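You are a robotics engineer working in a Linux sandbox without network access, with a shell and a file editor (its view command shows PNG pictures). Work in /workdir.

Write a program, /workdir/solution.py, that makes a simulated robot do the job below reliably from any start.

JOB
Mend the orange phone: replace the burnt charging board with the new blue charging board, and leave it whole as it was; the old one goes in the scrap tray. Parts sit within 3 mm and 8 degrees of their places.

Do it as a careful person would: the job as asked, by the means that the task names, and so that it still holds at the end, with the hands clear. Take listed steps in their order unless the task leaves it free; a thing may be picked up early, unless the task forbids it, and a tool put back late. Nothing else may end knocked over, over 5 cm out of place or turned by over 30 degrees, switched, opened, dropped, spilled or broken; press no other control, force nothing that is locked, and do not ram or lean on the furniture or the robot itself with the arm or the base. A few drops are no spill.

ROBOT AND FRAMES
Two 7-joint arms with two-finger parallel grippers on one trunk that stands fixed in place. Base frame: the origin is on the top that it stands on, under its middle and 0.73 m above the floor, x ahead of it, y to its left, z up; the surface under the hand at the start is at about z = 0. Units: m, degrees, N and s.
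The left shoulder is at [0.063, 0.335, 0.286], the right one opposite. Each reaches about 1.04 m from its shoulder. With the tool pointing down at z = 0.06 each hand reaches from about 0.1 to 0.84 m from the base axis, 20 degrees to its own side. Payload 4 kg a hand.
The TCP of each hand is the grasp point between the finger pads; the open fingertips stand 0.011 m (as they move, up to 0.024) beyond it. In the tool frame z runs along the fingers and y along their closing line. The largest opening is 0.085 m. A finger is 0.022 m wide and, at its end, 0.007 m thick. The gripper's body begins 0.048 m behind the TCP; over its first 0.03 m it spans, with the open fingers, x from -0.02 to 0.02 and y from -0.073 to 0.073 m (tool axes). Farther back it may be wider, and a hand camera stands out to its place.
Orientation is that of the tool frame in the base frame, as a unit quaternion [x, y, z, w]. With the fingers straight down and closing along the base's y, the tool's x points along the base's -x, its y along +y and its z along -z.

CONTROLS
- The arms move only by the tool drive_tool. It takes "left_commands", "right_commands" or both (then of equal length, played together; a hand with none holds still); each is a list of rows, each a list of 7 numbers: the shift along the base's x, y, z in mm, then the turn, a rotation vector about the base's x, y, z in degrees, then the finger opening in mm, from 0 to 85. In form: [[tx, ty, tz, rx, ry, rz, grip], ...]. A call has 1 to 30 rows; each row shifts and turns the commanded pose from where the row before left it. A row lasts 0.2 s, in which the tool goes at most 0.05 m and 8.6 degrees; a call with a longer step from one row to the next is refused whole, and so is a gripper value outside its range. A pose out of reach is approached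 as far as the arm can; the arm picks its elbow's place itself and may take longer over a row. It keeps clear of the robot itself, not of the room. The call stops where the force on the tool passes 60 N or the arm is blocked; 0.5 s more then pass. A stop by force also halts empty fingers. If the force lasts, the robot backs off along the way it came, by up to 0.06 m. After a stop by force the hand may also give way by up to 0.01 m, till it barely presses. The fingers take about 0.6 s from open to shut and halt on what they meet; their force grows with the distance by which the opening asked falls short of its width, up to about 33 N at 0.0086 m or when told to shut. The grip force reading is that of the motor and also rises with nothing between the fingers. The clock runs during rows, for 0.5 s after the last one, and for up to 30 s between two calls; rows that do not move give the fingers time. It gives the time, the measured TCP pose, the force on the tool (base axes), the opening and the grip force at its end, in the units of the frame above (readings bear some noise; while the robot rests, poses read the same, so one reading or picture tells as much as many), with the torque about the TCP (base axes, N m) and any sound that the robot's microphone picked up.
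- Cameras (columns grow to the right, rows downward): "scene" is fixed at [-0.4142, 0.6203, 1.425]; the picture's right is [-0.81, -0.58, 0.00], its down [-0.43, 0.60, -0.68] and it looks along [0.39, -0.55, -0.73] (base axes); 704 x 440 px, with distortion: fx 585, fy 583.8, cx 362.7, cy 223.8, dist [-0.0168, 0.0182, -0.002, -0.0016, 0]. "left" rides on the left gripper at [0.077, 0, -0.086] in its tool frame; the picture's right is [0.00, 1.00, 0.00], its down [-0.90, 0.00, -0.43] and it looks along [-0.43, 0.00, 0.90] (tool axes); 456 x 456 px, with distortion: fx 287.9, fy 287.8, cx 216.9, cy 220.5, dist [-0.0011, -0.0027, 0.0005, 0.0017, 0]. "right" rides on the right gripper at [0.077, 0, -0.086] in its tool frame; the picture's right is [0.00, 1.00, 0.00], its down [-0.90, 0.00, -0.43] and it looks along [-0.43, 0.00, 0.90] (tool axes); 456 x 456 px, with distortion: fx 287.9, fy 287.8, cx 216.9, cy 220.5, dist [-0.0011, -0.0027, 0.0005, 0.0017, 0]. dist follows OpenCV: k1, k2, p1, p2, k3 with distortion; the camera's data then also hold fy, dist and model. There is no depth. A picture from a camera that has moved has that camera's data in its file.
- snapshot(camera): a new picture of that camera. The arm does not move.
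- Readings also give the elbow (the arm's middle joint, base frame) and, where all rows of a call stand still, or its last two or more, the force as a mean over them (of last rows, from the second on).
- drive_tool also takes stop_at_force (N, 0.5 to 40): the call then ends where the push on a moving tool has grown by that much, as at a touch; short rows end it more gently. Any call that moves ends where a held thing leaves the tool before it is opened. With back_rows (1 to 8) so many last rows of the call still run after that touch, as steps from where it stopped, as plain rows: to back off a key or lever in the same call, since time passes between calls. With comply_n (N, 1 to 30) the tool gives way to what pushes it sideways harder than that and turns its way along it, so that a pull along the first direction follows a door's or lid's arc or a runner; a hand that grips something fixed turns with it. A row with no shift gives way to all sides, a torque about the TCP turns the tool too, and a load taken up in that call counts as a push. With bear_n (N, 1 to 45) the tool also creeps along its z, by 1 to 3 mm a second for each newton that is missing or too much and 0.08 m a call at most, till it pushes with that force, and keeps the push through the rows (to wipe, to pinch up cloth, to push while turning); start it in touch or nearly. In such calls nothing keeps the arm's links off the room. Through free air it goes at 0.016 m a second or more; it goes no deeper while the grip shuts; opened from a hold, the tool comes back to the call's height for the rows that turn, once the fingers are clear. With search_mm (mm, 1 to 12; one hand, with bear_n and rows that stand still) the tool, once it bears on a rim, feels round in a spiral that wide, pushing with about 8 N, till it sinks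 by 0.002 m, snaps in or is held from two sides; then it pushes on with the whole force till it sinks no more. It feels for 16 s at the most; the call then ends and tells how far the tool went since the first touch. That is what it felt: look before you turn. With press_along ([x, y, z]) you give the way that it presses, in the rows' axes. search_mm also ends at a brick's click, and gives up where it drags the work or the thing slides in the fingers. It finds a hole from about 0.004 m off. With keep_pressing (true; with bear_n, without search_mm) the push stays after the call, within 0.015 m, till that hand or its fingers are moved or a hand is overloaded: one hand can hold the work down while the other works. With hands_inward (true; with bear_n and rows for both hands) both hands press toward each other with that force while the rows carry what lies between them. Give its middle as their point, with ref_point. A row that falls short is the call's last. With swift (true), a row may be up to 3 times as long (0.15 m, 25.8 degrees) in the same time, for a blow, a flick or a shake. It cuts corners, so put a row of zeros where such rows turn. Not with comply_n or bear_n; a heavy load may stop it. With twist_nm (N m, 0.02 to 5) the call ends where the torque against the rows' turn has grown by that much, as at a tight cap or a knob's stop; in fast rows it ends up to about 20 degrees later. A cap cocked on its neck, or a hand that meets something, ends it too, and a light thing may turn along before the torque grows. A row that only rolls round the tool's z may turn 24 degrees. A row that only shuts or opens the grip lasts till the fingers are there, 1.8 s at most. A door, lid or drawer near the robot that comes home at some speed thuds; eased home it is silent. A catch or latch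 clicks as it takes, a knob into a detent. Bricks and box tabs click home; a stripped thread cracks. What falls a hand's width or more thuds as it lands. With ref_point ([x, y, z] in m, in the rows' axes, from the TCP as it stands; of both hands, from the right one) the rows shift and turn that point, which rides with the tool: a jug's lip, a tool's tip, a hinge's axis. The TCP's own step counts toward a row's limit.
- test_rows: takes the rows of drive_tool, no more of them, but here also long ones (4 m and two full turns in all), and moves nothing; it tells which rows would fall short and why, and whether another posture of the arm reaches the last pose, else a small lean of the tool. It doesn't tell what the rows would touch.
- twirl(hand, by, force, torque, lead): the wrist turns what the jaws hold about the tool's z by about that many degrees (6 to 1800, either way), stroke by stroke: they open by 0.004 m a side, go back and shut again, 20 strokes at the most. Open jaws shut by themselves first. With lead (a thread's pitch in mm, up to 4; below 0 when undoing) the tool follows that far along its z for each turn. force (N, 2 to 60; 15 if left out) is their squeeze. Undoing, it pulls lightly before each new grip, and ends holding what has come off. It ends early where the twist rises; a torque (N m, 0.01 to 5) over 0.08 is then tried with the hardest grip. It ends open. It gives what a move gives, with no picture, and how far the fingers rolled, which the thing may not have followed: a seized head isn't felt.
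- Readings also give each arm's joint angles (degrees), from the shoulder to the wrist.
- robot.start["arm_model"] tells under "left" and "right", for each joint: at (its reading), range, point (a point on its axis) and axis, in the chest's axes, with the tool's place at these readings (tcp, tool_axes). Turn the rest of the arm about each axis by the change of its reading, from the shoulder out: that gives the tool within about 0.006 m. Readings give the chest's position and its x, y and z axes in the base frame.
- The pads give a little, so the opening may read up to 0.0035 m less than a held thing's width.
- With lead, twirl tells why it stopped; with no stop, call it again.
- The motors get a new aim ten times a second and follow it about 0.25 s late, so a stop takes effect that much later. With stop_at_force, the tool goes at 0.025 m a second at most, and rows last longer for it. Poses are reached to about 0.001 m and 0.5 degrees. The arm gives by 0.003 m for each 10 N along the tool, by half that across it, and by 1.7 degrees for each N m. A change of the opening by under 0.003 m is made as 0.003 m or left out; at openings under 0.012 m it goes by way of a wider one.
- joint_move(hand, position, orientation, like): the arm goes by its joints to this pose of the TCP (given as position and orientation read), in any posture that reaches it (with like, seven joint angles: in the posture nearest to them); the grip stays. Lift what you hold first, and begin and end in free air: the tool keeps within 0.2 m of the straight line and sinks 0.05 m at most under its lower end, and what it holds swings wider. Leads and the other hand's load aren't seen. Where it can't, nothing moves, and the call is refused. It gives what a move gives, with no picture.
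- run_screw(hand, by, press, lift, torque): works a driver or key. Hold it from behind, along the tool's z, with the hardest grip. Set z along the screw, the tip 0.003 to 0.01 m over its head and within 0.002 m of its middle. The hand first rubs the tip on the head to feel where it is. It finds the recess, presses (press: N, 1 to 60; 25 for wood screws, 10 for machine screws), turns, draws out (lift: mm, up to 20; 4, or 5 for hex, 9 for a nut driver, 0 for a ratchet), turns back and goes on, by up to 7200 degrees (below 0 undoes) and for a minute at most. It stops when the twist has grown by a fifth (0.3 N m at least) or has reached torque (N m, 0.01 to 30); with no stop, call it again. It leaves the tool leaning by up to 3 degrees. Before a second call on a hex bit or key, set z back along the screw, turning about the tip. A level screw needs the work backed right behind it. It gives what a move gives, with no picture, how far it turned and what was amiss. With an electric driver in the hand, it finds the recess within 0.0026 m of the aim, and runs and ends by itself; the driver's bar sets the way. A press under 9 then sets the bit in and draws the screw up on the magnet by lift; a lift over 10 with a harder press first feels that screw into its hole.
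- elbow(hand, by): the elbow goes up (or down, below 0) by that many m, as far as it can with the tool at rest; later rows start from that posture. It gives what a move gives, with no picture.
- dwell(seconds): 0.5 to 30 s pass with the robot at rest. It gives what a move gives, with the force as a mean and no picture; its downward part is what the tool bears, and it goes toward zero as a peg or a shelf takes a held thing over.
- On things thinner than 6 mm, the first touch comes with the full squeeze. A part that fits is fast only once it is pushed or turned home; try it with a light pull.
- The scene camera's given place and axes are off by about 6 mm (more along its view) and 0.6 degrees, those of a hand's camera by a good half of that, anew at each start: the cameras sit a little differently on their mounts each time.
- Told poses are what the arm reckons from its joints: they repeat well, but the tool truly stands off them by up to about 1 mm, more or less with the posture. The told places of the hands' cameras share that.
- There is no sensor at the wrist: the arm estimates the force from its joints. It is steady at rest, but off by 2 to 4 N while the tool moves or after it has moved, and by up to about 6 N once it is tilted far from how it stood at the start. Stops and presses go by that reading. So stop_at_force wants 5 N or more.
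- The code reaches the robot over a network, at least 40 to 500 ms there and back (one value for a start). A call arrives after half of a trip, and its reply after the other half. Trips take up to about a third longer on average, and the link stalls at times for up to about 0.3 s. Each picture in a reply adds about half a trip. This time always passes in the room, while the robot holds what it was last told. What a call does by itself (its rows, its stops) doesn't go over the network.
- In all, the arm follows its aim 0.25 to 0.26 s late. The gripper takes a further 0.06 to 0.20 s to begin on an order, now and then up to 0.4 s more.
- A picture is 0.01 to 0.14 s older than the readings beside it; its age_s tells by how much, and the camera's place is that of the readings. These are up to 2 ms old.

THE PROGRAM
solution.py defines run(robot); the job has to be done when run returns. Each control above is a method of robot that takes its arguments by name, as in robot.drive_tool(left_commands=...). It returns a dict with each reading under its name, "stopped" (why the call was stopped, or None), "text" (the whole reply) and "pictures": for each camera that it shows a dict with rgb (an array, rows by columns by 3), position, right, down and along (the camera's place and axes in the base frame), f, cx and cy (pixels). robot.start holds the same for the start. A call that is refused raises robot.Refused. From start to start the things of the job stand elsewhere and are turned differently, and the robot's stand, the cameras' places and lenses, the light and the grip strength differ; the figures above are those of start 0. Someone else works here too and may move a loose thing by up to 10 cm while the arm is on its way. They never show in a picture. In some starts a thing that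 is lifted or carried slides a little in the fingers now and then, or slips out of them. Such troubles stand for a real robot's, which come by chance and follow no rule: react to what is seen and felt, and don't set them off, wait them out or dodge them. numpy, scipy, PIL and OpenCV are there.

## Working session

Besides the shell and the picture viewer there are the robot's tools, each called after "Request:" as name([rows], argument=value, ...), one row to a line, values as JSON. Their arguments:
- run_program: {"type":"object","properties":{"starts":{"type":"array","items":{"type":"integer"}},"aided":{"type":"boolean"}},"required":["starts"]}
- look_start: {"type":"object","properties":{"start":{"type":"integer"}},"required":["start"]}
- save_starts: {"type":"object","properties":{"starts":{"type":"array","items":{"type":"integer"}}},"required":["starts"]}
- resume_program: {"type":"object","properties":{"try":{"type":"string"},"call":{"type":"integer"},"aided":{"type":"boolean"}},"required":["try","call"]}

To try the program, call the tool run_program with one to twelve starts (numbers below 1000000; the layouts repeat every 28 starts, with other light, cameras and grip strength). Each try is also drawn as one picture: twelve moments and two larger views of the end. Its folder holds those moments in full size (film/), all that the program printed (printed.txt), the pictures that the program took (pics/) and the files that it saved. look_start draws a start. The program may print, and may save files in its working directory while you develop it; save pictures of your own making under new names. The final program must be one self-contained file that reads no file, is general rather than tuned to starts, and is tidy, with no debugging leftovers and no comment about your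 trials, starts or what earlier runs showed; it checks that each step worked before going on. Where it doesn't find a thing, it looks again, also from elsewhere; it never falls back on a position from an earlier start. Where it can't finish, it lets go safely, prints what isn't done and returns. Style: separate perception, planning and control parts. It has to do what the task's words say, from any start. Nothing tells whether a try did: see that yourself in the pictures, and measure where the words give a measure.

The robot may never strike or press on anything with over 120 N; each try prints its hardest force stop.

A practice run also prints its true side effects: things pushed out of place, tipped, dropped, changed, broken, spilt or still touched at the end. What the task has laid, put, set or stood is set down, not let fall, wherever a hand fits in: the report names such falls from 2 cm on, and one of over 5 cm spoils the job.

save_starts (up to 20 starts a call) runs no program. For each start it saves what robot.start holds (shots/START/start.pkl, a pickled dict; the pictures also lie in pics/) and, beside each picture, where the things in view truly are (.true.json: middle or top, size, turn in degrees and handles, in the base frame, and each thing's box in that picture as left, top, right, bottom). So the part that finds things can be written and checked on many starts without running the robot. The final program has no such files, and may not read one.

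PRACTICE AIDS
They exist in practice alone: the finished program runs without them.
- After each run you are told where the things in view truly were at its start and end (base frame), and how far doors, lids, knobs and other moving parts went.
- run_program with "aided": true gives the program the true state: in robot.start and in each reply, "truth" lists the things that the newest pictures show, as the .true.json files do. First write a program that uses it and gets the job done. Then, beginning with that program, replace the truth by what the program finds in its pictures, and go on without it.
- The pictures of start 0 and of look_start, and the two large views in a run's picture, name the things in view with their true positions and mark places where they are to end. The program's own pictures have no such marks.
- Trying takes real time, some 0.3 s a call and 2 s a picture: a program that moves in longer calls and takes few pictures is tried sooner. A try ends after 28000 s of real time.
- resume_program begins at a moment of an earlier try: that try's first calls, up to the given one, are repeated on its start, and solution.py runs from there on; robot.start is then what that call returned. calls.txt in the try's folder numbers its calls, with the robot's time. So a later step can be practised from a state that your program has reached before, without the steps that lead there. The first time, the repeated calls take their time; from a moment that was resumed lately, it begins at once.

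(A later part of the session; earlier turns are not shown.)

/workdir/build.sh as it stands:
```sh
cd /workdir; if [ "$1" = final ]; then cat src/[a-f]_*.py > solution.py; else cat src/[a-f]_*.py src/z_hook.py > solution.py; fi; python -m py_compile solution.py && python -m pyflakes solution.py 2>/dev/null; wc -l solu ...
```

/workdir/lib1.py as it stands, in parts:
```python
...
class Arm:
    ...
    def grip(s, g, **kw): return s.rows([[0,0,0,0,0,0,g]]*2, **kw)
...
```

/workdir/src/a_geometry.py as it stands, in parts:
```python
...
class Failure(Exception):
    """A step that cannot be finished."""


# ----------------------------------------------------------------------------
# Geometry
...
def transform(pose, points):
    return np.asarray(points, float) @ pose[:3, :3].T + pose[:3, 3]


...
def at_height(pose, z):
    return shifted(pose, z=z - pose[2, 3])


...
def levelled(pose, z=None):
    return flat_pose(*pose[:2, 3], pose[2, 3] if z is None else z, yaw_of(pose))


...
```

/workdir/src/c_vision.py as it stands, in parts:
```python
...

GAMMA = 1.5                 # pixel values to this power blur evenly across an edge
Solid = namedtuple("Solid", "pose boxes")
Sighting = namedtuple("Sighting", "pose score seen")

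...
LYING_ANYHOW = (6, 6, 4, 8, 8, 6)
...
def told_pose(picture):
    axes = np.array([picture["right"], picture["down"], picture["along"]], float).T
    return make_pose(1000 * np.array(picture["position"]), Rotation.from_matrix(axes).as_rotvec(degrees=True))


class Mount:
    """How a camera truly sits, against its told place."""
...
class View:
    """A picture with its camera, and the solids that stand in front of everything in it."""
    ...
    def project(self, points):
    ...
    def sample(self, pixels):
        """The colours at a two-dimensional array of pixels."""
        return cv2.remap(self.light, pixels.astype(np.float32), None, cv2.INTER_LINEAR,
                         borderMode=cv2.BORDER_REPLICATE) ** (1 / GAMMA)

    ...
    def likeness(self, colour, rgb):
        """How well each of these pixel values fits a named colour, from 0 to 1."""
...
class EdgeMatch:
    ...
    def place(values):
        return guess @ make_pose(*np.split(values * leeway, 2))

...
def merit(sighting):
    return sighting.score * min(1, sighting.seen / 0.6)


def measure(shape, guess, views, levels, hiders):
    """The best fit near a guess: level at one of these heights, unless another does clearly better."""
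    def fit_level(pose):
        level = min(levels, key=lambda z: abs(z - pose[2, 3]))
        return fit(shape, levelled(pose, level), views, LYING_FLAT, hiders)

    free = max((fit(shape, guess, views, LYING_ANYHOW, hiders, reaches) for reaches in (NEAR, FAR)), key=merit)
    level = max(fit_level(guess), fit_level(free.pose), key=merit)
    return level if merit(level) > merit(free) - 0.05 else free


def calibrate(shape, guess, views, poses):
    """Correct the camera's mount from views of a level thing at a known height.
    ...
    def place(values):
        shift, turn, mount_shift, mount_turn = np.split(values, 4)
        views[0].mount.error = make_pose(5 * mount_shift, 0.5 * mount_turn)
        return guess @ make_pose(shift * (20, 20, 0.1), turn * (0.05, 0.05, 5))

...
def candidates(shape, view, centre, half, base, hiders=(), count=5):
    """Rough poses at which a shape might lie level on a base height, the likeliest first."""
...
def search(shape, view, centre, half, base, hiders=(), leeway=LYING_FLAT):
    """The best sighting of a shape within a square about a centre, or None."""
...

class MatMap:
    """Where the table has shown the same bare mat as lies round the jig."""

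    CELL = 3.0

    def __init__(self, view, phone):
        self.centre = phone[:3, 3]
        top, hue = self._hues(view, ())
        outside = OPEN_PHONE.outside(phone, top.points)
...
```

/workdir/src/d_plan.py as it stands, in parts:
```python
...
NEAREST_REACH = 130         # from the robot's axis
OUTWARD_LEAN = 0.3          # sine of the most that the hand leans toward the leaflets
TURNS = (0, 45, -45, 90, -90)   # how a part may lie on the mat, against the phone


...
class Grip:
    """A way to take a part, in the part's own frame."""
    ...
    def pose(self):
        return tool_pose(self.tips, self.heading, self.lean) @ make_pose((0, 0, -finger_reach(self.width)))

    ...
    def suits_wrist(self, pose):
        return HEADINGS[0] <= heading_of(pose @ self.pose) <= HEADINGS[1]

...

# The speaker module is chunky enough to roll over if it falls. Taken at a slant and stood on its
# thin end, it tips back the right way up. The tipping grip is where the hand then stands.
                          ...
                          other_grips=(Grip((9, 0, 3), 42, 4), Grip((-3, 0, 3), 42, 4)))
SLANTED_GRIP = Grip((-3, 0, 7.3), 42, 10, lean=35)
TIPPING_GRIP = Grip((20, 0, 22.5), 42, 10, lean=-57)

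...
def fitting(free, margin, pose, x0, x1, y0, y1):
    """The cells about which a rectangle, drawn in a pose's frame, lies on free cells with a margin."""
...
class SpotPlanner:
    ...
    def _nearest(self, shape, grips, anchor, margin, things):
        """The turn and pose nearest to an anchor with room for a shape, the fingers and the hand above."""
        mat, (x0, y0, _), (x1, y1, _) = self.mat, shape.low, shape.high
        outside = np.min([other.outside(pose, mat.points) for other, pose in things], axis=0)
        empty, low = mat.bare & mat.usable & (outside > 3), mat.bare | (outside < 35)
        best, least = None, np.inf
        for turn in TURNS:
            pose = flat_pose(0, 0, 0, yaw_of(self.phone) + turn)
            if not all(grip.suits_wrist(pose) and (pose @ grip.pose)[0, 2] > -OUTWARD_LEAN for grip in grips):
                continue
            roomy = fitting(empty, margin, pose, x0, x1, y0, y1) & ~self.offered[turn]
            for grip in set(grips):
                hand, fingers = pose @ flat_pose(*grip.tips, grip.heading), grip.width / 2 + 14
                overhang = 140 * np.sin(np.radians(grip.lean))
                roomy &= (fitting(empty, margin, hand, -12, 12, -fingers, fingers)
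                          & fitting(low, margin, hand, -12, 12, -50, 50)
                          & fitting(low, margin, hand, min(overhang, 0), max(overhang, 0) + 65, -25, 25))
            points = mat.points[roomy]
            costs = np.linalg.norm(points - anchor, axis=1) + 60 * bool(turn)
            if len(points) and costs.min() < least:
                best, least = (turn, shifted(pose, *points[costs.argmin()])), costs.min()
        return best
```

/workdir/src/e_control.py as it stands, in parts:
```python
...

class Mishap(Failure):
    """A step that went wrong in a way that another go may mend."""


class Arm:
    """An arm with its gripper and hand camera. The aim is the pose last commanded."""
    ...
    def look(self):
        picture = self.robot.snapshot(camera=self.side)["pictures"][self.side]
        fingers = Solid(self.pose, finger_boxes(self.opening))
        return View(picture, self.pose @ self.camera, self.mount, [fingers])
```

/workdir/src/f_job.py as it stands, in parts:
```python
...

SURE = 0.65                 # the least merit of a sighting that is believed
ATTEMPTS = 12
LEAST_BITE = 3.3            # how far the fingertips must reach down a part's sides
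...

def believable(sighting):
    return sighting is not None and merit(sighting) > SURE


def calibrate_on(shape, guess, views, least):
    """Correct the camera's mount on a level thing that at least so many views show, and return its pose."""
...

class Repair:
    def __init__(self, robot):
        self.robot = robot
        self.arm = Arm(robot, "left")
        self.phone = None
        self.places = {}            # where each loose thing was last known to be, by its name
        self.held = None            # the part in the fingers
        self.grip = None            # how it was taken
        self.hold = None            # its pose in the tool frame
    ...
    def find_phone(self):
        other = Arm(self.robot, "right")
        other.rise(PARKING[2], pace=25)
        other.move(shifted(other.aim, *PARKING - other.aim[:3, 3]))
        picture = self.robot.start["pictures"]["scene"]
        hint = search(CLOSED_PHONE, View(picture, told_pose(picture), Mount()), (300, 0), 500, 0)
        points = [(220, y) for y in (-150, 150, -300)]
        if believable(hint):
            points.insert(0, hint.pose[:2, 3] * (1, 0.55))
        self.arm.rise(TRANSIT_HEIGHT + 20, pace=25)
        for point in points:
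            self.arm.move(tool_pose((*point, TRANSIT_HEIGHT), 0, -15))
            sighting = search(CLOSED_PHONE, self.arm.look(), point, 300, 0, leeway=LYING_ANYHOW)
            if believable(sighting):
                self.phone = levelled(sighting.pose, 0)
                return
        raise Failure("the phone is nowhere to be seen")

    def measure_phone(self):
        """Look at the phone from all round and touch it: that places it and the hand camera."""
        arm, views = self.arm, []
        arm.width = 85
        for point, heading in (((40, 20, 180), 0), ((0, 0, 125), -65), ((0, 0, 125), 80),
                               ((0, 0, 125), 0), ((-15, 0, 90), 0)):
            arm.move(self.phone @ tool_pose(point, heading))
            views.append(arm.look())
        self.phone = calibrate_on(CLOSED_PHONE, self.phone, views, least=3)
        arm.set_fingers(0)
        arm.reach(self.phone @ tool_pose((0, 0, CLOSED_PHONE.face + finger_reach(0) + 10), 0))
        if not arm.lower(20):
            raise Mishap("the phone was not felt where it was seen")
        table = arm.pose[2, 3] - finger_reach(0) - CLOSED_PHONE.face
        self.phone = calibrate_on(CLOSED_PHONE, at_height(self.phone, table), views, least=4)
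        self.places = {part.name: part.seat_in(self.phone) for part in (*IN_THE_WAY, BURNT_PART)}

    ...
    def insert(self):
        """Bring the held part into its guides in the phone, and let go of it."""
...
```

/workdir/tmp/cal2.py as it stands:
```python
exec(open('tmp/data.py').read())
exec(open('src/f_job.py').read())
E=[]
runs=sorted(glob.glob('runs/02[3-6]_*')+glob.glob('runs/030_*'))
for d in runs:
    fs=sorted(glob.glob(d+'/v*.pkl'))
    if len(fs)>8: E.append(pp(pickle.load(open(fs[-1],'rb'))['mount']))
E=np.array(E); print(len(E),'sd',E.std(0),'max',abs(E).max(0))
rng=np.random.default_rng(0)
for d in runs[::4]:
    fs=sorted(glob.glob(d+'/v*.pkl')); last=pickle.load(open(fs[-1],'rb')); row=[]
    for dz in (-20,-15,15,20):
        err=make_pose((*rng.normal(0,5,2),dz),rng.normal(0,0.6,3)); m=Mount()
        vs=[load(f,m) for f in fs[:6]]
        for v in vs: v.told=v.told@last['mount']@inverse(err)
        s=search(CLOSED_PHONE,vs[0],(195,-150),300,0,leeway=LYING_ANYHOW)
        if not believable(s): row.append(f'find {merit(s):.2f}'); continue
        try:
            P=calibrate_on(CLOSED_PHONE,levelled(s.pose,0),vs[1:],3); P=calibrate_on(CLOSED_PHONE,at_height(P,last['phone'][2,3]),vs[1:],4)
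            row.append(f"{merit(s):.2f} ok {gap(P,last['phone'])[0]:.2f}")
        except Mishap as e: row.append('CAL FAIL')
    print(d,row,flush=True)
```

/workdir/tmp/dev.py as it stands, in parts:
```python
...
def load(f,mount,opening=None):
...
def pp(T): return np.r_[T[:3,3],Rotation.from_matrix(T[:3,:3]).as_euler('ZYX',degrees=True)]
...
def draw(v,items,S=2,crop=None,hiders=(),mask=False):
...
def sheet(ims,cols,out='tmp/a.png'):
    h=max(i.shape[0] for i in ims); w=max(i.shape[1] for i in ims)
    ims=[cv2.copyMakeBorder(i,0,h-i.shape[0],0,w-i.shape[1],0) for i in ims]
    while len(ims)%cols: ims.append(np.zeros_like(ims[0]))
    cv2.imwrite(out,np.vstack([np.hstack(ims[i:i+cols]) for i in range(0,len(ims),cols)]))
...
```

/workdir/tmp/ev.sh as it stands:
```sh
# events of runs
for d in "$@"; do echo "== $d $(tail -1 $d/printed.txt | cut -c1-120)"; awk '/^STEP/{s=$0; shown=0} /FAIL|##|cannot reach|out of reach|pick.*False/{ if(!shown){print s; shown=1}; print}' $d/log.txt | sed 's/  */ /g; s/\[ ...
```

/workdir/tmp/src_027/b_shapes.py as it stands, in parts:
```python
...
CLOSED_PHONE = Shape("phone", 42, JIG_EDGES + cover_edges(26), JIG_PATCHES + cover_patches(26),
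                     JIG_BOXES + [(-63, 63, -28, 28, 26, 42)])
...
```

```bash
cd /workdir && python - <<'E'
p='src/f_job.py'; s=open(p).read()
def rep(old,new,cnt=1):
    global s
    assert s.count(old)==cnt,(old,s.count(old)); s=s.replace(old,new)
a=s.index('def believable('); b=s.index('class Repair:')
s=s[:a]+s[b:]
rep('''SURE = 0.65                 # the least merit of a sighting that is believed
''','')
rep('''        hint = search(CLOSED_PHONE, View(picture, told_pose(picture), Mount()), (300, 0), 500, 0)
        points = [(220, y) for y in (-150, 150, -300)]
        if believable(hint):
            points.insert(0, hint.pose[:2, 3] * (1, 0.55))
''','''        hint = search_phone(View(picture, told_pose(picture), Mount()), (300, 0, 0), 500)
        points = [(220, y) for y in (-150, 150, -300)]
        if hint is not None:
            points.insert(0, hint[:2, 3] * (1, 0.55))
''')
rep('''            sighting = search(CLOSED_PHONE, self.arm.look(), point, 300, 0, leeway=LYING_ANYHOW)
            if believable(sighting):
                self.phone = levelled(sighting.pose, 0)
                return
        raise Failure("the phone is nowhere to be seen")''','''            pose = search_phone(self.arm.look(), (*point, 0), 300)
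            if pose is not None:
                self.phone = levelled(pose, 0)
                return
        raise Failure("the phone is nowhere to be seen")''')
rep('''calibrate_on(CLOSED_PHONE, self.phone, views, least=3)''','''calibrate_on_phone(self.phone, views, least=3)''')
rep('''calibrate_on(CLOSED_PHONE, at_height(self.phone, table), views, least=4)''','''calibrate_on_phone(at_height(self.phone, table), views, least=4)''')
open(p,'w').write(s)

p='src/c_vision.py'; s=open(p).read()
rep('''GAMMA = 1.5                 # pixel values to this power blur evenly across an edge
''','''GAMMA = 1.5                 # pixel values to this power blur evenly across an edge
SURE = 0.65                 # the least merit of a sighting that is believed
''')
rep('''def measure(shape''','''def believable(sighting):
    return sighting is not None and merit(sighting) > SURE


def measure(shape''')
rep('''class MatMap:''','''def search_phone(view, centre, half):
    """Where a view shows the closed phone, or None. The camera may sit well off its told place."""
    for offset in (0, -12, 12):
        sighting = search(CLOSED_PHONE, view, centre, half, centre[2] + offset, leeway=LYING_ANYHOW)
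        if believable(sighting):
            return sighting.pose
    return None


def calibrate_on_phone(guess, views, least):
    """Correct the camera's mount on the phone, which so many views must show, and return its pose."""
    poses = [search_phone(view, guess[:3, 3], 30) for view in views]
    clear = [(view, pose) for view, pose in zip(views, poses) if pose is not None]
    if len(clear) >= least:
        sighting = calibrate(CLOSED_PHONE, guess, *zip(*clear))
        if believable(sighting):
            return sighting.pose
    raise Mishap("the phone does not show clearly from close by")


class MatMap:''')
open(p,'w').write(s)

p='src/e_control.py'; s=open(p).read()
m='''class Mishap(Failure):
    """A step that went wrong in a way that another go may mend."""


'''
rep(m,'')
open(p,'w').write(s)
p='src/a_geometry.py'; s=open(p).read()
rep('''    """A step that cannot be finished."""


''','''    """A step that cannot be finished."""


'''+m)
open(p,'w').write(s)

p='tmp/cal2.py'; s=open(p).read()
rep('''        s=search(CLOSED_PHONE,vs[0],(195,-150),300,0,leeway=LYING_ANYHOW)
        if not believable(s): row.append(f'find {merit(s):.2f}'); continue''','''        t=time.time(); s=search_phone(vs[0],(195,-150,0),300)
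        if s is None: row.append('FIND FAIL'); continue''')
rep('calibrate_on(CLOSED_PHONE,','calibrate_on_phone(',2); rep('s.pose','s'); rep('{merit(s):.2f} ok','{time.time()-t:.0f}s ok')
open(p,'w').write(s)
E
python tmp/cal2.py
```

```text
39 sd [1.87 2.39 3.77 0.29 0.27 0.25] max [5.47 5.23 8.32 0.83 0.73 0.57]
runs/023_start43 ['5s ok 0.01', '5s ok 0.01', '4s ok 0.01', '5s ok 0.01']
runs/023_start47 ['5s ok 0.01', '4s ok 0.01', '4s ok 0.01', '5s ok 0.01']
runs/023_start51 ['5s ok 0.01', '5s ok 0.01', '5s ok 0.01', '4s ok 0.01']
runs/024_start55 ['5s ok 0.01', '5s ok 0.01', '4s ok 0.01', '5s ok 0.01']
runs/025_start59 ['5s ok 0.00', '5s ok 0.00', '4s ok 0.01', '4s ok 0.01']
runs/026_start51 ['5s ok 0.01', '5s ok 0.00', '4s ok 0.01', '5s ok 0.01']
runs/026_start63 ['5s ok 0.01', '4s ok 0.01', '4s ok 0.01', '4s ok 0.01']
runs/026_start67 ['5s ok 0.01', '4s ok 0.01', '4s ok 0.01', '4s ok 0.01']
runs/030_start73 ['5s ok 0.01', '5s ok 0.01', '4s ok 0.01', '5s ok 0.01']
runs/030_start77 ['5s ok 0.01', '4s ok 0.01', 'FIND FAIL', '4s ok 0.01']
```

```bash
cd /workdir && head -9 runs/030_start77/log.txt | cut -c1-160; cat > tmp/t.py <<'E'
exec(open('tmp/data.py').read())
d='runs/030_start77'; fs=sorted(glob.glob(d+'/v*.pkl')); last=pickle.load(open(fs[-1],'rb')); print(pp(last['mount']))
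v=load(fs[0],Mount())
for b in (-20,-12,-6,0,6,12,20):
    cs=candidates(CLOSED_PHONE,v,(195,-150),300,b); s=search(CLOSED_PHONE,v,(195,-150),300,b,leeway=LYING_ANYHOW); print(b,len(cs),s and (round(merit(s),2),pp(s.pose)))
s=search(CLOSED_PHONE,v,(195,-150),300,0,leeway=LYING_ANYHOW)
for c,P in CLOSED_PHONE.patches:
    rgb=v.sample(v.project(transform(s.pose,P))[None]); lg=np.log(rgb+6)[0]; print(c,v.likeness(c,rgb).mean().round(2),np.median(lg[:,0]-lg[:,1]).round(2),np.median(lg[:,1]-lg[:,2]).round(2),(np.median(rgb.mean(-1))/v.brightness).round(2))
sheet([draw(v,[(CLOSED_PHONE,s.pose)],S=1.5)],1)
E
python tmp/t.py
```

```text
STEP find_phone ()
    1 t2 find_phone/rise/reach/move p[ 429.  -640.6  400.2] h-180.0 F[-0.5 -0.1 -1. ] o85.3  
    2 t4 find_phone/move p[ 280.2 -599.4  399.6] h-180.0 F[ 0.7 -0.7 -0.7] o85.3  
     merit 0.87 0.88 find_phone
    3 t6 find_phone/rise/reach/move p[453.3 -75.3 359.5] h-180.1 F[0.3 2.3 0.2] o85.3  
    4 t12 find_phone/move p[ 208.2 -146.8  340.6] h-0.1 F[-0.3  2.1  0.7] o85.3  
  VIEW 1 call 5 find_phone
     merit 0.80 0.98 find_phone
STEP measure_phone ()
[-1.92  0.45 -0.49 -0.04 -0.06  0.25]
-20 2 (np.float64(0.8), array([ 192.22, -277.89,   -1.3 ,   -0.14,    0.31,   -1.11]))
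-12 2 (np.float64(0.8), array([ 192.13, -278.  ,   -1.64,   -0.14,    0.31,   -1.1 ]))
-6 2 (np.float64(0.8), array([ 192.18, -277.94,   -1.46,   -0.14,    0.31,   -1.1 ]))
0 2 (np.float64(0.8), array([ 192.24, -277.87,   -1.25,   -0.15,    0.3 ,   -1.1 ]))
6 2 (np.float64(0.8), array([ 192.27, -277.8 ,   -1.06,   -0.16,    0.32,   -1.09]))
12 2 (np.float64(0.8), array([ 192.23, -277.88,   -1.29,   -0.15,    0.31,   -1.11]))
20 2 (np.float64(0.8), array([ 192.22, -277.88,   -1.29,   -0.15,    0.31,   -1.1 ]))
blue 1.0 -0.18 -0.32 0.92
blue 0.25 0.31 -0.11 1.18
blue 1.0 -0.16 -0.32 1.17
dark 0.96 0.04 0.01 0.71
orange 1.0 0.69 0.57 1.28
orange 0.98 0.65 0.48 1.27
orange 1.0 0.65 0.48 1.22
orange 0.43 0.59 0.32 1.28
```

View /workdir/tmp/a.png

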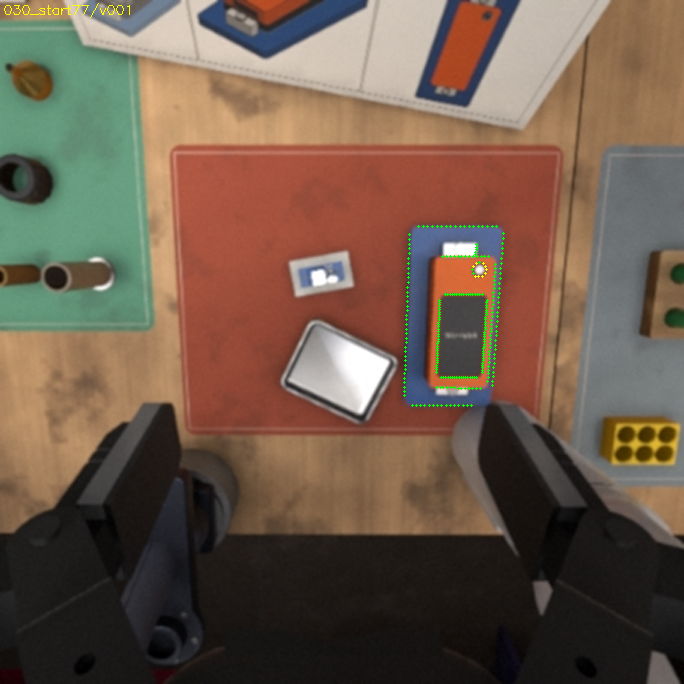

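```bash
cd /workdir && for s in 70 71 75 76 78 79; do echo == $s; awk '/STEP _flip/{f=1} f' runs/030_start$s/log.txt | grep -E "cannot reach|free_spot|STEP|##" | awk '/STEP put_in battery/{exit} !/board/' | sed 's/  */ /g; s/\[ /[/g; s/speaker module//' | python -c "
import sys,re
for l in sys.stdin:
    n=re.findall(r'-?\d+\.?\d*',l)
    print(l.split('[')[0].strip(' >(\n').replace(\"('', \",''), *([round(float(n[i])) for i in (0,1,3,4)] if len(n)>5 else []), end=' | ')
print()"; done
```

```text
== 70
STEP _flip | free_spot None) | free_spot ('', 109 -92 0 0 | 
== 71
STEP _flip | free_spot ('', 195 -26 -90 0 | free_spot None) | ## NO FLIP | free_spot ('', 195 -26 -90 0 | STEP put_in | 
== 75
STEP _flip | cannot reach 128 -119 -90 40 | free_spot ('', 173 -86 -90 0 | cannot reach 140 -113 90 -66 | cannot reach 164 -95 45 -66 | cannot reach 176 -89 90 -66 | cannot reach 164 -68 45 -66 | free_spot ('', 182 -86 0 0 | ## FLIPPED | STEP put_in | cannot reach 128 -117 -90 35 | free_spot ('', 173 -86 -90 0 | cannot reach 177 -77 0 -57 | cannot reach 162 -91 45 -57 | cannot reach 140 -112 90 -57 | cannot reach 176 -88 90 -57 | cannot reach 168 -53 0 -57 | cannot reach 168 -64 45 -57 | free_spot None) | cannot reach 128 -114 -90 35 | free_spot ('', 173 -83 -90 0 | 
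== 76
STEP _flip | cannot reach 162 -131 -90 40 | cannot reach 135 -131 -90 40 | free_spot ('', 309 -65 -90 0 | free_spot None) | ## NO FLIP | cannot reach 162 -131 -90 40 | cannot reach 135 -131 -90 40 | free_spot ('', 309 -47 -90 0 | STEP put_in | 
== 78
STEP _flip | free_spot ('', 170 -68 -89 0 | cannot reach 179 -62 1 -66 | free_spot ('', 167 -71 46 0 | ## FLIPPED | STEP put_in | free_spot ('', 173 -71 -89 0 | cannot reach 181 -62 1 -57 | cannot reach 168 -70 46 -57 | free_spot None) | free_spot ('', 170 -68 -89 0 | 
== 79
STEP _flip | cannot reach 129 -104 -90 40 | cannot reach 162 -89 -90 40 | cannot reach 138 -80 -90 40 | free_spot ('', 177 -56 -90 0 | cannot reach 183 -71 0 -66 | free_spot ('', 159 -89 45 0 | ## FLIPPED | STEP put_in | cannot reach 135 -108 -90 35 | free_spot None) | free_spot None) | 
```

```bash
cd /workdir && python - <<'E'
p='src/d_plan.py'; s=open(p).read()
def rep(old,new,cnt=1):
    global s
    assert s.count(old)==cnt,(old,s.count(old)); s=s.replace(old,new)
rep('''OUTWARD_LEAN = 0.3          # sine of the most that the hand leans toward the leaflets
TURNS = (0, 45, -45, 90, -90)   # how a part may lie on the mat, against the phone
''','''FARTHEST_WRIST = 370        # keeps a leaning hand short of the leaflets
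WRIST_LENGTH = 300
TURNS = (0, 90, -90, 45, -45, 22, -22, 68, -68, 113, -113)   # of a part on the mat, against the phone
''')
rep('''SLANTED_GRIP = Grip((-3, 0, 7.3), 42, 10, lean=35)
TIPPING_GRIP = Grip((20, 0, 22.5), 42, 10, lean=-57)''','''SLANTED_GRIP = Grip((-3, 0, 7.7), 42, 8, lean=38)
TIPPING_GRIP = Grip((20, 0, 23), 42, 8, lean=-48)''')
rep('''grip.suits_wrist(pose) and (pose @ grip.pose)[0, 2] > -OUTWARD_LEAN for grip in grips''','''grip.suits_wrist(pose) for grip in grips''')
rep('''                overhang = 140 * np.sin(np.radians(grip.lean))
                roomy &= (fitting(empty, margin, hand, -12, 12, -fingers, fingers)
''','''                overhang = 110 * np.sin(np.radians(grip.lean))
                roomy &= ((mat.points[..., 0] - WRIST_LENGTH * (pose @ grip.pose)[0, 2] < FARTHEST_WRIST)
                          & fitting(empty, margin, hand, -12, 12, -fingers, fingers)
''')
rep('''min(overhang, 0), max(overhang, 0) + 65, -25, 25''','''min(overhang, 0), max(overhang + 65, 0), -25, 25''')
rep('for grip in set(grips):','for grip in grips:')
open(p,'w').write(s)
E
sh build.sh; for s in 70 71 75 76 78 79; do grep -m1 -A1 "STEP put_in speaker" runs/030_start$s/log.txt | tail -1 | cut -c1-40; done; grep -c . runs/030_start75/calls.txt; grep -A3 "STEP put_in speaker" runs/030_start75/log.txt | cut -c1-80; sed -n 146,156p runs/030_start75/calls.txt
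```

```text
1442 solution.py
    168 t385 put_in/locate_upright/locat
    173 t393 put_in/locate_upright/locat
    177 t370 put_in/locate_upright/locat
    169 t332 put_in/locate_upright/locat
    182 t386 put_in/locate_upright/locat
233
STEP put_in speaker module
    173 t393 put_in/locate_upright/locate/inspect/move p[188.7 -50.6  99.6] h-90
  VIEW 39 call 174 put_in/locate_upright/locate/inspect
     merit 0.46 1.00 search_view
146 335.5 s snapshot
147 337.4 s drive_tool
148 337.9 s snapshot
149 342.0 s drive_tool
150 342.5 s snapshot
151 348.8 s drive_tool
152 349.2 s snapshot
153 351.2 s drive_tool
154 351.6 s snapshot
155 353.9 s drive_tool
156 356.5 s drive_tool
```

Request:
run_program(starts=[75,78,79,70,71,76], aided=true)

```text
start 75: the program ran to its end; ended at 813 s after 326 calls; force stops 0; side effects: none; picture: runs/031_start75/film.png
truly, at the start (base frame, m): new blue charging board middle [0.19, -0.16, 0.018], turned -91.0 degrees; orange back cover middle [0.195, -0.275, 0.034], turned -90.0 degrees; scrap top [0.265, -0.065, 0.004], turned -90.0 degrees; leaflet middle [0.465, -0.171, 0.133], turned -94.0 degrees; green round cell middle [0.242, -0.496, 0.037], turned -90.0 degrees; green round cell middle [0.242, -0.54, 0.037], turned -90.0 degrees; green round cell middle [0.242, -0.584, 0.037], turned -90.0 degrees; green round cell middle [0.198, -0.496, 0.037], turned -90.0 degrees; leaflet middle [0.464, -0.73, 0.133], turned -90.0 degrees; green round cell middle [0.198, -0.54, 0.037], turned -90.0 degrees; wooden cell block middle [0.22, -0.54, 0.008], turned -90.0 degrees; scrap tray middle [0.265, -0.065, 0.009], turned -90.0 degrees; green round cell middle [0.198, -0.584, 0.037], turned -90.0 degrees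; brass nozzle middle [0.42, 0.13, 0.019], turned -90.0 degrees; steel barrel middle [0.24, 0.085, 0.037], turned -90.0 degrees; knurled ring nut middle [0.33, 0.145, 0.014], turned -90.0 degrees
truly, at the end (base frame, m): orange back cover middle [0.195, -0.275, 0.034], turned -90.0 degrees; white rest block middle [0.19, -0.16, 0.007], turned -91.0 degrees; green round cell middle [0.198, -0.496, 0.037], turned -90.0 degrees; green round cell middle [0.242, -0.496, 0.037], turned -90.0 degrees; yellow cell spacer middle [0.065, -0.48, 0.011], turned -90.0 degrees; leaflet middle [0.465, -0.171, 0.133], turned -94.0 degrees; green round cell middle [0.198, -0.54, 0.037], turned -90.0 degrees; green round cell middle [0.242, -0.54, 0.037], turned -90.0 degrees; wooden cell block middle [0.22, -0.54, 0.008], turned -90.0 degrees; green round cell middle [0.198, -0.584, 0.037], turned -90.0 degrees; green round cell middle [0.242, -0.584, 0.037], turned -90.0 degrees; leaflet middle [0.464, -0.73, 0.133], turned -90.0 degrees; black bottom cap middle [0.065, -0.595, 0.009], turned -90.0 degrees
Trying again: the speaker module needs a fresh grip.
The phone is mended.

start 78: the program ran to its end; ended at 1109 s after 525 calls; force stops 0; side effects: none; picture: runs/031_start78/film.png
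truly, at the start (base frame, m): new blue charging board middle [0.228, -0.171, 0.018], turned -101.0 degrees; orange back cover middle [0.195, -0.275, 0.034], turned -90.0 degrees; scrap top [0.265, -0.065, 0.004], turned -90.0 degrees; green round cell middle [0.242, -0.496, 0.037], turned -90.0 degrees; leaflet middle [0.448, -0.136, 0.133], turned -83.0 degrees; green round cell middle [0.242, -0.54, 0.037], turned -90.0 degrees; green round cell middle [0.242, -0.584, 0.037], turned -90.0 degrees; green round cell middle [0.198, -0.496, 0.037], turned -90.0 degrees; wooden cell block middle [0.22, -0.54, 0.008], turned -90.0 degrees; leaflet middle [0.464, -0.73, 0.133], turned -90.0 degrees; steel barrel middle [0.24, 0.085, 0.037], turned -90.0 degrees; brass nozzle middle [0.42, 0.13, 0.019], turned -90.0 degrees; scrap tray middle [0.265, -0.065, 0.009], turned -90.0 degrees; knurled ring nut middle [0.33, 0.145, 0.014], turned -90.0 degrees; mica sleeve middle [0.24, 0.155, 0.025], turned -90.0 degrees; perforated heat guard middle [0.42, 0.215, 0.016], turned -90.0 degrees
truly, at the end (base frame, m): orange back cover middle [0.195, -0.275, 0.034], turned -90.0 degrees; burnt charging board middle [0.266, -0.064, 0.008], turned -89.0 degrees; scrap top [0.266, -0.065, 0.004], turned -90.0 degrees; white rest block middle [0.228, -0.171, 0.007], turned -101.0 degrees; green round cell middle [0.198, -0.496, 0.037], turned -90.0 degrees; green round cell middle [0.242, -0.496, 0.037], turned -90.0 degrees; scrap tray middle [0.266, -0.065, 0.009], turned -90.0 degrees; yellow cell spacer middle [0.065, -0.48, 0.011], turned -90.0 degrees; leaflet middle [0.448, -0.136, 0.133], turned -83.0 degrees; green round cell middle [0.198, -0.54, 0.037], turned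 -90.0 degrees; green round cell middle [0.242, -0.54, 0.037], turned -90.0 degrees; wooden cell block middle [0.22, -0.54, 0.008], turned -90.0 degrees; green round cell middle [0.198, -0.584, 0.037], turned -90.0 degrees; green round cell middle [0.242, -0.584, 0.037], turned -90.0 degrees; leaflet middle [0.464, -0.73, 0.133], turned -90.0 degrees; black bottom cap middle [0.065, -0.595, 0.009], turned -90.0 degrees
Trying again: something lies where the speaker module was to go.
Trying again: the speaker module slipped out of the fingers.
Trying again: the fingers cannot get round the speaker module.
Trying again: the fingers cannot get round the speaker module.
Trying again: the speaker module needs a fresh grip.
Trying again: the speaker module slipped out of the fingers.
The phone is mended.

start 79: the program ran to its end; ended at 739 s after 325 calls; force stops 0; side effects: none; picture: runs/031_start79/film.png
truly, at the start (base frame, m): new blue charging board middle [0.184, -0.148, 0.018], turned -81.0 degrees; orange back cover middle [0.195, -0.275, 0.034], turned -90.0 degrees; scrap top [0.265, -0.065, 0.004], turned -90.0 degrees; leaflet middle [0.464, -0.73, 0.133], turned -90.0 degrees; leaflet middle [0.505, -0.137, 0.133], turned -87.0 degrees; scrap tray middle [0.265, -0.065, 0.009], turned -90.0 degrees; steel barrel middle [0.24, 0.085, 0.037], turned -90.0 degrees; brass nozzle middle [0.42, 0.13, 0.019], turned -90.0 degrees; green round cell middle [0.242, -0.54, 0.037], turned -90.0 degrees; knurled ring nut middle [0.33, 0.145, 0.014], turned -90.0 degrees; green round cell middle [0.242, -0.496, 0.037], turned -90.0 degrees; mica sleeve middle [0.24, 0.155, 0.025], turned -90.0 degrees; white rest block middle [0.184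, -0.148, 0.007], turned -81.0 degrees; wooden cell block middle [0.22, -0.54, 0.008], turned -90.0 degrees; perforated heat guard middle [0.42, 0.215, 0.016], turned -90.0 degrees; orange insulating ring middle [0.33, 0.225, 0.004], turned -90.0 degrees
truly, at the end (base frame, m): orange back cover middle [0.195, -0.275, 0.034], turned -90.0 degrees; burnt charging board middle [0.266, -0.064, 0.008], turned -90.0 degrees; scrap top [0.265, -0.065, 0.004], turned -90.0 degrees; white rest block middle [0.184, -0.148, 0.007], turned -81.0 degrees; green round cell middle [0.198, -0.496, 0.037], turned -90.0 degrees; green round cell middle [0.242, -0.496, 0.037], turned -90.0 degrees; scrap tray middle [0.265, -0.065, 0.009], turned -90.0 degrees; yellow cell spacer middle [0.065, -0.48, 0.011], turned -90.0 degrees; green round cell middle [0.198, -0.54, 0.037], turned -90.0 degrees; green round cell middle [0.242, -0.54, 0.037], turned -90.0 degrees; wooden cell block middle [0.22, -0.54, 0.008], turned -90.0 degrees; green round cell middle [0.198, -0.584, 0.037], turned -90.0 degrees; green round cell middle [0.242, -0.584, 0.037], turned -90.0 degrees; leaflet middle [0.505, -0.137, 0.133], turned -87.0 degrees; leaflet middle [0.464, -0.73, 0.133], turned -90.0 degrees; black bottom cap middle [0.065, -0.595, 0.009], turned -90.0 degrees
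Trying again: the speaker module needs a fresh grip.
The phone is mended.

start 70: the program ran to its end; ended at 482 s after 262 calls; force stops 0; side effects: none; picture: runs/031_start70/film.png
truly, at the start (base frame, m): new blue charging board middle [0.279, -0.171, 0.018], turned -103.0 degrees; orange back cover middle [0.195, -0.275, 0.034], turned -90.0 degrees; scrap top [0.265, -0.065, 0.004], turned -90.0 degrees; leaflet middle [0.475, -0.164, 0.133], turned -86.0 degrees; leaflet middle [0.465, -0.73, 0.133], turned -90.0 degrees; scrap tray middle [0.265, -0.065, 0.009], turned -90.0 degrees; white rest block middle [0.279, -0.171, 0.007], turned -103.0 degrees; brass nozzle middle [0.42, 0.13, 0.019], turned -90.0 degrees; green round cell middle [0.242, -0.54, 0.037], turned -90.0 degrees; green round cell middle [0.242, -0.496, 0.037], turned -90.0 degrees; steel barrel middle [0.24, 0.085, 0.037], turned -90.0 degrees; knurled ring nut middle [0.33, 0.145, 0.014], turned -90.0 degrees; wooden cell block middle [0.22, -0.54, 0.008], turned -90.0 degrees; green round cell middle [0.198, -0.496, 0.037], turned -90.0 degrees; perforated heat guard middle [0.42, 0.215, 0.016], turned -90.0 degrees; mica sleeve middle [0.24, 0.155, 0.025], turned -90.0 degrees
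truly, at the end (base frame, m): orange back cover middle [0.195, -0.275, 0.034], turned -90.0 degrees; burnt charging board middle [0.266, -0.066, 0.008], turned -90.0 degrees; scrap top [0.265, -0.065, 0.004], turned -90.0 degrees; white rest block middle [0.279, -0.171, 0.007], turned -103.0 degrees; green round cell middle [0.198, -0.496, 0.037], turned -90.0 degrees; green round cell middle [0.242, -0.496, 0.037], turned -90.0 degrees; scrap tray middle [0.265, -0.065, 0.009], turned -90.0 degrees; yellow cell spacer middle [0.065, -0.48, 0.011], turned -90.0 degrees; green round cell middle [0.198, -0.54, 0.037], turned -90.0 degrees; green round cell middle [0.242, -0.54, 0.037], turned -90.0 degrees; leaflet middle [0.475, -0.164, 0.133], turned -86.0 degrees; wooden cell block middle [0.22, -0.54, 0.008], turned -90.0 degrees; green round cell middle [0.198, -0.584, 0.037], turned -90.0 degrees; green round cell middle [0.242, -0.584, 0.037], turned -90.0 degrees; leaflet middle [0.465, -0.73, 0.133], turned -90.0 degrees; black bottom cap middle [0.065, -0.595, 0.009], turned -90.0 degrees
The phone is mended.

start 71: the program ran to its end; ended at 520 s after 193 calls; force stops 0; side effects: none; picture: runs/031_start71/film.png
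truly, at the start (base frame, m): new blue charging board middle [0.242, -0.174, 0.018], turned -95.0 degrees; orange back cover middle [0.195, -0.275, 0.034], turned -90.0 degrees; scrap top [0.113, -0.168, 0.004], turned 4.0 degrees; leaflet middle [0.428, -0.127, 0.133], turned -84.0 degrees; green round cell middle [0.242, -0.496, 0.037], turned -90.0 degrees; green round cell middle [0.242, -0.54, 0.037], turned -90.0 degrees; green round cell middle [0.198, -0.496, 0.037], turned -90.0 degrees; green round cell middle [0.242, -0.584, 0.037], turned -90.0 degrees; green round cell middle [0.198, -0.54, 0.037], turned -90.0 degrees; green round cell middle [0.198, -0.584, 0.037], turned -90.0 degrees; wooden cell block middle [0.22, -0.54, 0.008], turned -90.0 degrees; leaflet middle [0.464, -0.73, 0.133], turned -90.0 degrees; brass nozzle middle [0.42, 0.13, 0.019], turned -90.0 degrees; steel barrel middle [0.24, 0.085, 0.037], turned -90.0 degrees; white rest block middle [0.242, -0.174, 0.007], turned -95.0 degrees; knurled ring nut middle [0.33, 0.145, 0.014], turned -90.0 degrees
truly, at the end (base frame, m): new blue charging board middle [0.147, -0.275, 0.03], turned -91.0 degrees; thick battery pack middle [0.251, -0.095, 0.005], turned -90.0 degrees; speaker module middle [0.291, -0.202, 0.006], turned -91.0 degrees; orange back cover middle [0.146, -0.065, 0.008], turned -90.0 degrees; burnt charging board middle [0.113, -0.169, 0.008], turned -90.0 degrees; scrap top [0.113, -0.168, 0.004], turned 4.0 degrees; leaflet middle [0.428, -0.127, 0.133], turned -84.0 degrees; white rest block middle [0.242, -0.174, 0.007], turned -95.0 degrees; scrap tray middle [0.113, -0.168, 0.009], turned 4.0 degrees; steel barrel middle [0.24, 0.085, 0.037], turned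 -90.0 degrees; green round cell middle [0.242, -0.496, 0.037], turned -90.0 degrees; green round cell middle [0.198, -0.496, 0.037], turned -90.0 degrees; green round cell middle [0.242, -0.584, 0.037], turned -90.0 degrees; green round cell middle [0.242, -0.54, 0.037], turned -90.0 degrees; green round cell middle [0.198, -0.584, 0.037], turned -90.0 degrees; green round cell middle [0.198, -0.54, 0.037], turned -90.0 degrees
Stopped: there is no room on the mat for the speaker module. Not done: put in the speaker module; put in the battery; put in the back cover.

start 76: the program ran to its end; ended at 668 s after 267 calls; force stops 0; side effects: none; picture: runs/031_start76/film.png
truly, at the start (base frame, m): new blue charging board middle [0.228, -0.14, 0.018], turned -74.0 degrees; orange back cover middle [0.195, -0.275, 0.034], turned -90.0 degrees; scrap top [0.322, -0.159, 0.004], turned -104.0 degrees; leaflet middle [0.541, -0.162, 0.133], turned -90.0 degrees; green round cell middle [0.242, -0.496, 0.037], turned -90.0 degrees; steel barrel middle [0.24, 0.085, 0.037], turned -90.0 degrees; scrap tray middle [0.322, -0.159, 0.009], turned -104.0 degrees; green round cell middle [0.242, -0.54, 0.037], turned -90.0 degrees; brass nozzle middle [0.42, 0.13, 0.019], turned -90.0 degrees; knurled ring nut middle [0.33, 0.145, 0.014], turned -90.0 degrees; green round cell middle [0.242, -0.584, 0.037], turned -90.0 degrees; white rest block middle [0.228, -0.14, 0.007], turned -74.0 degrees; green round cell middle [0.198, -0.496, 0.037], turned -90.0 degrees; leaflet middle [0.464, -0.73, 0.133], turned -90.0 degrees; green round cell middle [0.198, -0.54, 0.037], turned -90.0 degrees; mica sleeve middle [0.24, 0.155, 0.025], turned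 -90.0 degrees
truly, at the end (base frame, m): new blue charging board middle [0.147, -0.275, 0.03], turned -90.0 degrees; thick battery pack middle [0.264, -0.062, 0.005], turned 180.0 degrees; speaker module middle [0.33, -0.063, 0.006], turned -90.0 degrees; orange back cover middle [0.125, -0.105, 0.008], turned 0.0 degrees; burnt charging board middle [0.322, -0.16, 0.008], turned -90.0 degrees; scrap top [0.322, -0.159, 0.004], turned -104.0 degrees; scrap tray middle [0.322, -0.159, 0.009], turned -104.0 degrees; white rest block middle [0.228, -0.14, 0.007], turned -74.0 degrees; steel barrel middle [0.24, 0.085, 0.037], turned -90.0 degrees; leaflet middle [0.541, -0.162, 0.133], turned -90.0 degrees; knurled ring nut middle [0.33, 0.145, 0.014], turned -90.0 degrees; brass nozzle middle [0.42, 0.13, 0.019], turned -90.0 degrees; perforated heat guard middle [0.42, 0.215, 0.016], turned -90.0 degrees; green round cell middle [0.242, -0.584, 0.037], turned -90.0 degrees; green round cell middle [0.242, -0.54, 0.037], turned -90.0 degrees; green round cell middle [0.198, -0.584, 0.037], turned -90.0 degrees
Trying again: the battery slipped out of the fingers.
Trying again: the speaker module slipped out of the fingers.
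Stopped: there is no room on the mat for the speaker module. Not done: put in the speaker module; put in the battery; put in the back cover.
```

```bash
cd /workdir && N=30 W=130 sh tmp/ev.sh runs/031_start7[0168]; for s in 70 71 76 78; do echo == $s; cat runs/031_start$s/log.txt | grep -E "cannot reach|free_spot|STEP _flip|STEP put_in sp|##" | awk '!/board/' | sed 's/  */ /g; s/\[ /[/g; s/speaker module//' | python -c "
import sys,re
for l in sys.stdin:
    n=re.findall(r'-?\d+\.?\d*',l)
    print(l.split('[')[0].strip(' >(\n').replace(\"('', \",'').replace('cannot reach','X').replace('free_spot',''), *([round(float(n[i])) for i in (0,1,3,4)] if len(n)>5 else []), end=' | ')
print()"; done
```

```text
== runs/031_start70 The phone is mended.
STEP _flip speaker
 cannot reach x5
 ## NO FLIP
== runs/031_start71 Stopped: there is no room on the mat for the speaker module. Not done: put in the speaker module; put in the battery; pu
STEP _flip speaker
 ## FLIPPED
STEP put_in speaker
 !! FAIL put_in there is no room on the mat for the speaker
 !! FAIL put_aside there is no room on the mat for the speaker
== runs/031_start76 Stopped: there is no room on the mat for the speaker module. Not done: put in the speaker module; put in the battery; pu
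STEP take_out battery
 !! FAIL take_out the battery slipped out of the fingers
 >> pick ('battery', False, (0, 0, 2.6), 0)
STEP _flip speaker
 cannot reach x6
 ## FLIPPED
STEP put_in speaker
 !! FAIL put_in there is no room on the mat for the speaker
 !! FAIL put_aside there is no room on the mat for the speaker
== runs/031_start78 The phone is mended.
STEP _flip speaker
 cannot reach x5
 ## FLIPPED
STEP put_in speaker
 !! FAIL put_in something lies where the speaker was to go
 cannot reach x8
 >> pick ('speaker', False, (2, 0, 3.8), 0)
 !! FAIL pick the speaker slipped out of the fingers
 >> pick ('speaker', False, (2, 0, 3.8), 0)
 >> pick ('speaker', False, (-6, 0, 4), 90)
 >> pick ('speaker', False, (2, 0, 4), 0)
 >> pick ('speaker', False, (2, 0, 3.8), 180)
 >> pick ('speaker', False, (2, 0, 4), 180)
 !! FAIL put_in the fingers cannot get round the speaker
 >> pick ('speaker', False, (2, 0, 3.8), 0)
 >> pick ('speaker', False, (-6, 0, 4), 90)
 >> pick ('speaker', False, (2, 0, 4), 0)
 >> pick ('speaker', False, (2, 0, 3.8), 180)
 >> pick ('speaker', False, (2, 0, 4), 180)
 !! FAIL put_in the fingers cannot get round the speaker
 >> pick ('speaker', False, (2, 0, 3.8), 0)
 !! FAIL put_in the speaker needs a fresh grip
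 !! FAIL put_aside the speaker slipped out of the fingers
== 70
 ('back cover', 142 -86 0 0 |  ('back cover', 142 -86 0 0 |  ('battery', 181 -179 0 0 |  ('battery', 181 -179 0 0 |  ('', 106 -179 0 0 |  ('', 106 -179 0 0 | STEP _flip |  ('', 106 -179 0 0 | X 324 -275 0 -66 | X 324 -302 0 -66 | X 324 -248 0 -66 | X 324 -221 0 -66 | X 121 -158 90 -66 |  None) | ## NO FLIP |  ('', 106 -179 0 0 | STEP put_in | 
== 71
 ('back cover', 147 -65 0 0 |  ('back cover', 147 -65 0 0 |  ('battery', 252 -95 0 0 |  ('battery', 252 -95 0 0 |  ('', 258 -32 -90 0 |  ('', 258 -32 -90 0 | STEP _flip |  ('', 258 -32 -90 0 |  ('', 294 -200 0 0 | ## FLIPPED | STEP put_in |  None) |  None) | 
== 76
 ('back cover', 153 -149 90 0 |  ('back cover', 153 -149 90 0 |  ('battery', 258 -65 0 0 |  ('battery', 258 -65 0 0 |  ('battery', 261 -65 0 0 |  ('battery', 264 -62 -90 0 |  ('', 201 -56 0 0 |  ('', 201 -56 0 0 | STEP _flip |  ('', 192 -35 -113 0 | X 195 -38 90 -66 | X 324 -275 0 -66 | X 324 -302 0 -66 |  ('', 324 -65 0 0 |  ('', 192 -35 -113 0 | X 195 -38 90 -66 | X 324 -275 0 -66 | X 324 -302 0 -66 |  ('', 324 -65 0 0 | ## FLIPPED | STEP put_in |  None) |  None) | 
== 78
 ('back cover', 137 -137 0 0 |  ('back cover', 137 -137 0 0 |  ('battery', 293 -185 90 0 |  ('battery', 293 -185 90 0 |  ('', 164 -59 0 0 |  ('', 164 -59 0 0 | STEP _flip |  ('', 164 -59 0 0 | X 173 -68 90 -66 | X 180 -62 113 -66 | X 153 -62 113 -66 | X 176 -59 0 -66 | X 146 -71 90 -66 |  ('', 170 -65 22 0 | ## FLIPPED | STEP put_in |  ('', 176 -68 -90 0 |  ('', 176 -62 113 0 | X 131 -81 -90 38 | X 136 -78 -113 38 |  ('', 125 -68 -68 0 | X 131 -81 -90 38 | X 136 -78 -113 38 |  ('', 125 -68 -68 0 | X 327 -275 0 -48 | X 327 -302 0 -48 | X 130 -68 68 -48 | X 324 -248 0 -48 |  ('', 188 -71 113 0 |  ('', 116 -68 -68 0 | 
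```

```bash
cd /workdir && awk '/STEP put_in speaker/{f=1} f' runs/031_start78/log.txt | grep -v "VIEW\|merit\|cannot\|inspect/move\|survey" | sed 's/put_in\///; s/locate_upright\///; s/  */ /g; s/\[ /[/g; s/ module//g' | cut -c1-170 | sed -n 8,42p; python - <<'E'
import json,glob
m=[]
for f in glob.glob('shots/*/pics/*scene*.true.json')+glob.glob('shots/*/*scene*.true.json'):
    for t in (lambda d: d if isinstance(d,list) else d.get('things',d))(json.load(open(f))):
        if 'leaflet' in t['name']: m.append(t)
m=[t for t in m if t['centre'][1]>-0.5]; m.sort(key=lambda t:t['centre'][0]); print(len(m)); print(m[0]); print(m[1])
E
```

```text
 >> search_view ('speaker', None)
 >> inspect ('speaker', None, 'seat', None)
 >> search_view ('speaker', None)
 >> search_view ('speaker', None)
 >> inspect ('speaker', ([173.87, -63.81, -0.41, -157.66, 0.01, 0. ]), 'seat', ([11.13, 211.07, -25.98, -157.85, 0.06, 0.02]))
 197 t431 turn_over/fetch/pick/move p[170.6 -65.2 75.2] h22.4 F[-1.8 -0.3 0.3] o50.0 
 198 t434 turn_over/fetch/pick/descend/move p[171. -65.1 42.7] h22.4 F[0.1 -1.1 3.4] o50.0 
 199 t436 turn_over/fetch/pick/descend/move p[171.1 -64.5 37.8] h22.4 F[-0.1 -1.1 1.2] o50.0 
 200 t438 turn_over/fetch/pick/lower/move p[171. -65. 23.9] h22.4 F[-0.3 -0.9 3.2] o50.0 
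 201 t440 turn_over/fetch/pick/set_fingers/rest p[170.9 -64.9 23.7] h22.4 F[-0.2 -0.8 3.1] o42.0 
 202 t444 turn_over/fetch/pick/lift/carry/move p[170.9 -65. 70. ] h22.4 F[-0.9 -0.8 0. ] o42.0 
 >> pick ('speaker', True, (3, 0, 2), 180)
 >> free_spot ('speaker', ([176.43, -67.82, -0.43, -89.81, 0. , 0. ]))
 205 t448 turn_over/set_down/carry/move p[176.5 -71. 70.5] h90.0 F[-1.3 -0.1 1. ] o42.0 
 206 t455 turn_over/set_down/lower/move p[176.3 -70.9 24.6] h90.0 F[-1.1 -1. 1.8] o42.0 
 207 t456 turn_over/set_down/lower/move p[176.4 -71. 23.9] h90.0 F[-0.9 -0.1 2.3] o42.0 stopped in row 4 F 
 208 t458 turn_over/set_down/release/set_fingers/rest p[176.4 -71. 23.8] h90.0 F[-0.9 -0.4 1.6] o50.3 
 209 t461 turn_over/set_down/release/rise/reach/move p[176.7 -71. 74.8] h90.0 F[-0.8 -1.1 -0.7] o50.3 
 >> inspect ('speaker', ([176.46, -67.88, -0.27, -89.82, 0.06, -0. ]), 'seat', ([13.7 , 207. , -25.84, -90. , 0.06, 0.04]))
 214 t470 turn_over/pick/rise/reach/move p[176.5 -70.2 73.5] h-89.7 F[-0.7 -0.6 1.2] o67.2 
 215 t472 turn_over/pick/move p[176.4 -77.8 73.7] h-89.5 F[1.2 -1.2 2.7] o50.3 
 216 t475 turn_over/pick/descend/move p[175.8 -77.4 36.9] h-89.5 F[0.8 -1.5 3.6] o50.3 
 217 t476 turn_over/pick/descend/move p[177.1 -78.9 33.3] h-89.4 F[1.6 0.2 1.9] o50.3 
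 218 t478 turn_over/pick/lower/move p[176.7 -78.4 24.6] h-89.4 F[2.3 -1.3 2.6] o50.3 
 219 t480 turn_over/pick/set_fingers/rest p[176.8 -78.5 24.6] h-89.9 F[0. -0.2 2.7] o42.0 
 220 t484 turn_over/pick/lift/carry/move p[176.6 -76.6 70. ] h-89.9 F[1.2 0.1 1.3] o42.0 
 >> pick ('speaker', True, (-3, 0, 7.7), 0)
 >> free_spot ('speaker', ([176.43, -61.82, -0.43, 113.19, 0. , 0. ]))
 222 t491 turn_over/set_down/carry/move p[174.2 -57. 83.5] h113.4 F[-0.3 0. 1.6] o42.0 
 223 t498 turn_over/set_down/lower/move p[173.9 -57.7 42.7] h113.4 F[1.6 1.1 3.9] o42.0 stopped in row 30 F 
 >> measure_hold ('speaker', ([0.14, 0.07, -1.5 , 0.05, -3.45, 0.09]))
 225 t502 turn_over/set_down/lift/carry/move p[174.3 -57.5 85.1] h113.3 F[1.8 0.5 1.2] o42.0 
 !! FAIL put_in something lies where the speaker was to go
 >> free_spot ('speaker', ([125.43, -67.82, -0.43, -67.81, 0. , 0. ]))
 233 t517 put_aside/set_down/carry/move p[130.1 -78. 71.8] h-67.6 F[0.8 0.5 0.7] o42.0 
43
{'name': 'leaflet', 'centre': [0.428, -0.127, 0.133], 'size': [0.42, 0.193, 0.265], 'yaw': -84.0, 'tilt': 0, 'foot_top_z': [0.0, 0.265], 'box': [29, 102, 329, 399]}
{'name': 'leaflet', 'centre': [0.432, -0.128, 0.133], 'size': [0.42, 0.193, 0.265], 'yaw': -88.0, 'tilt': 0, 'foot_top_z': [0.0, 0.265], 'box': [75, 98, 363, 401]}
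```

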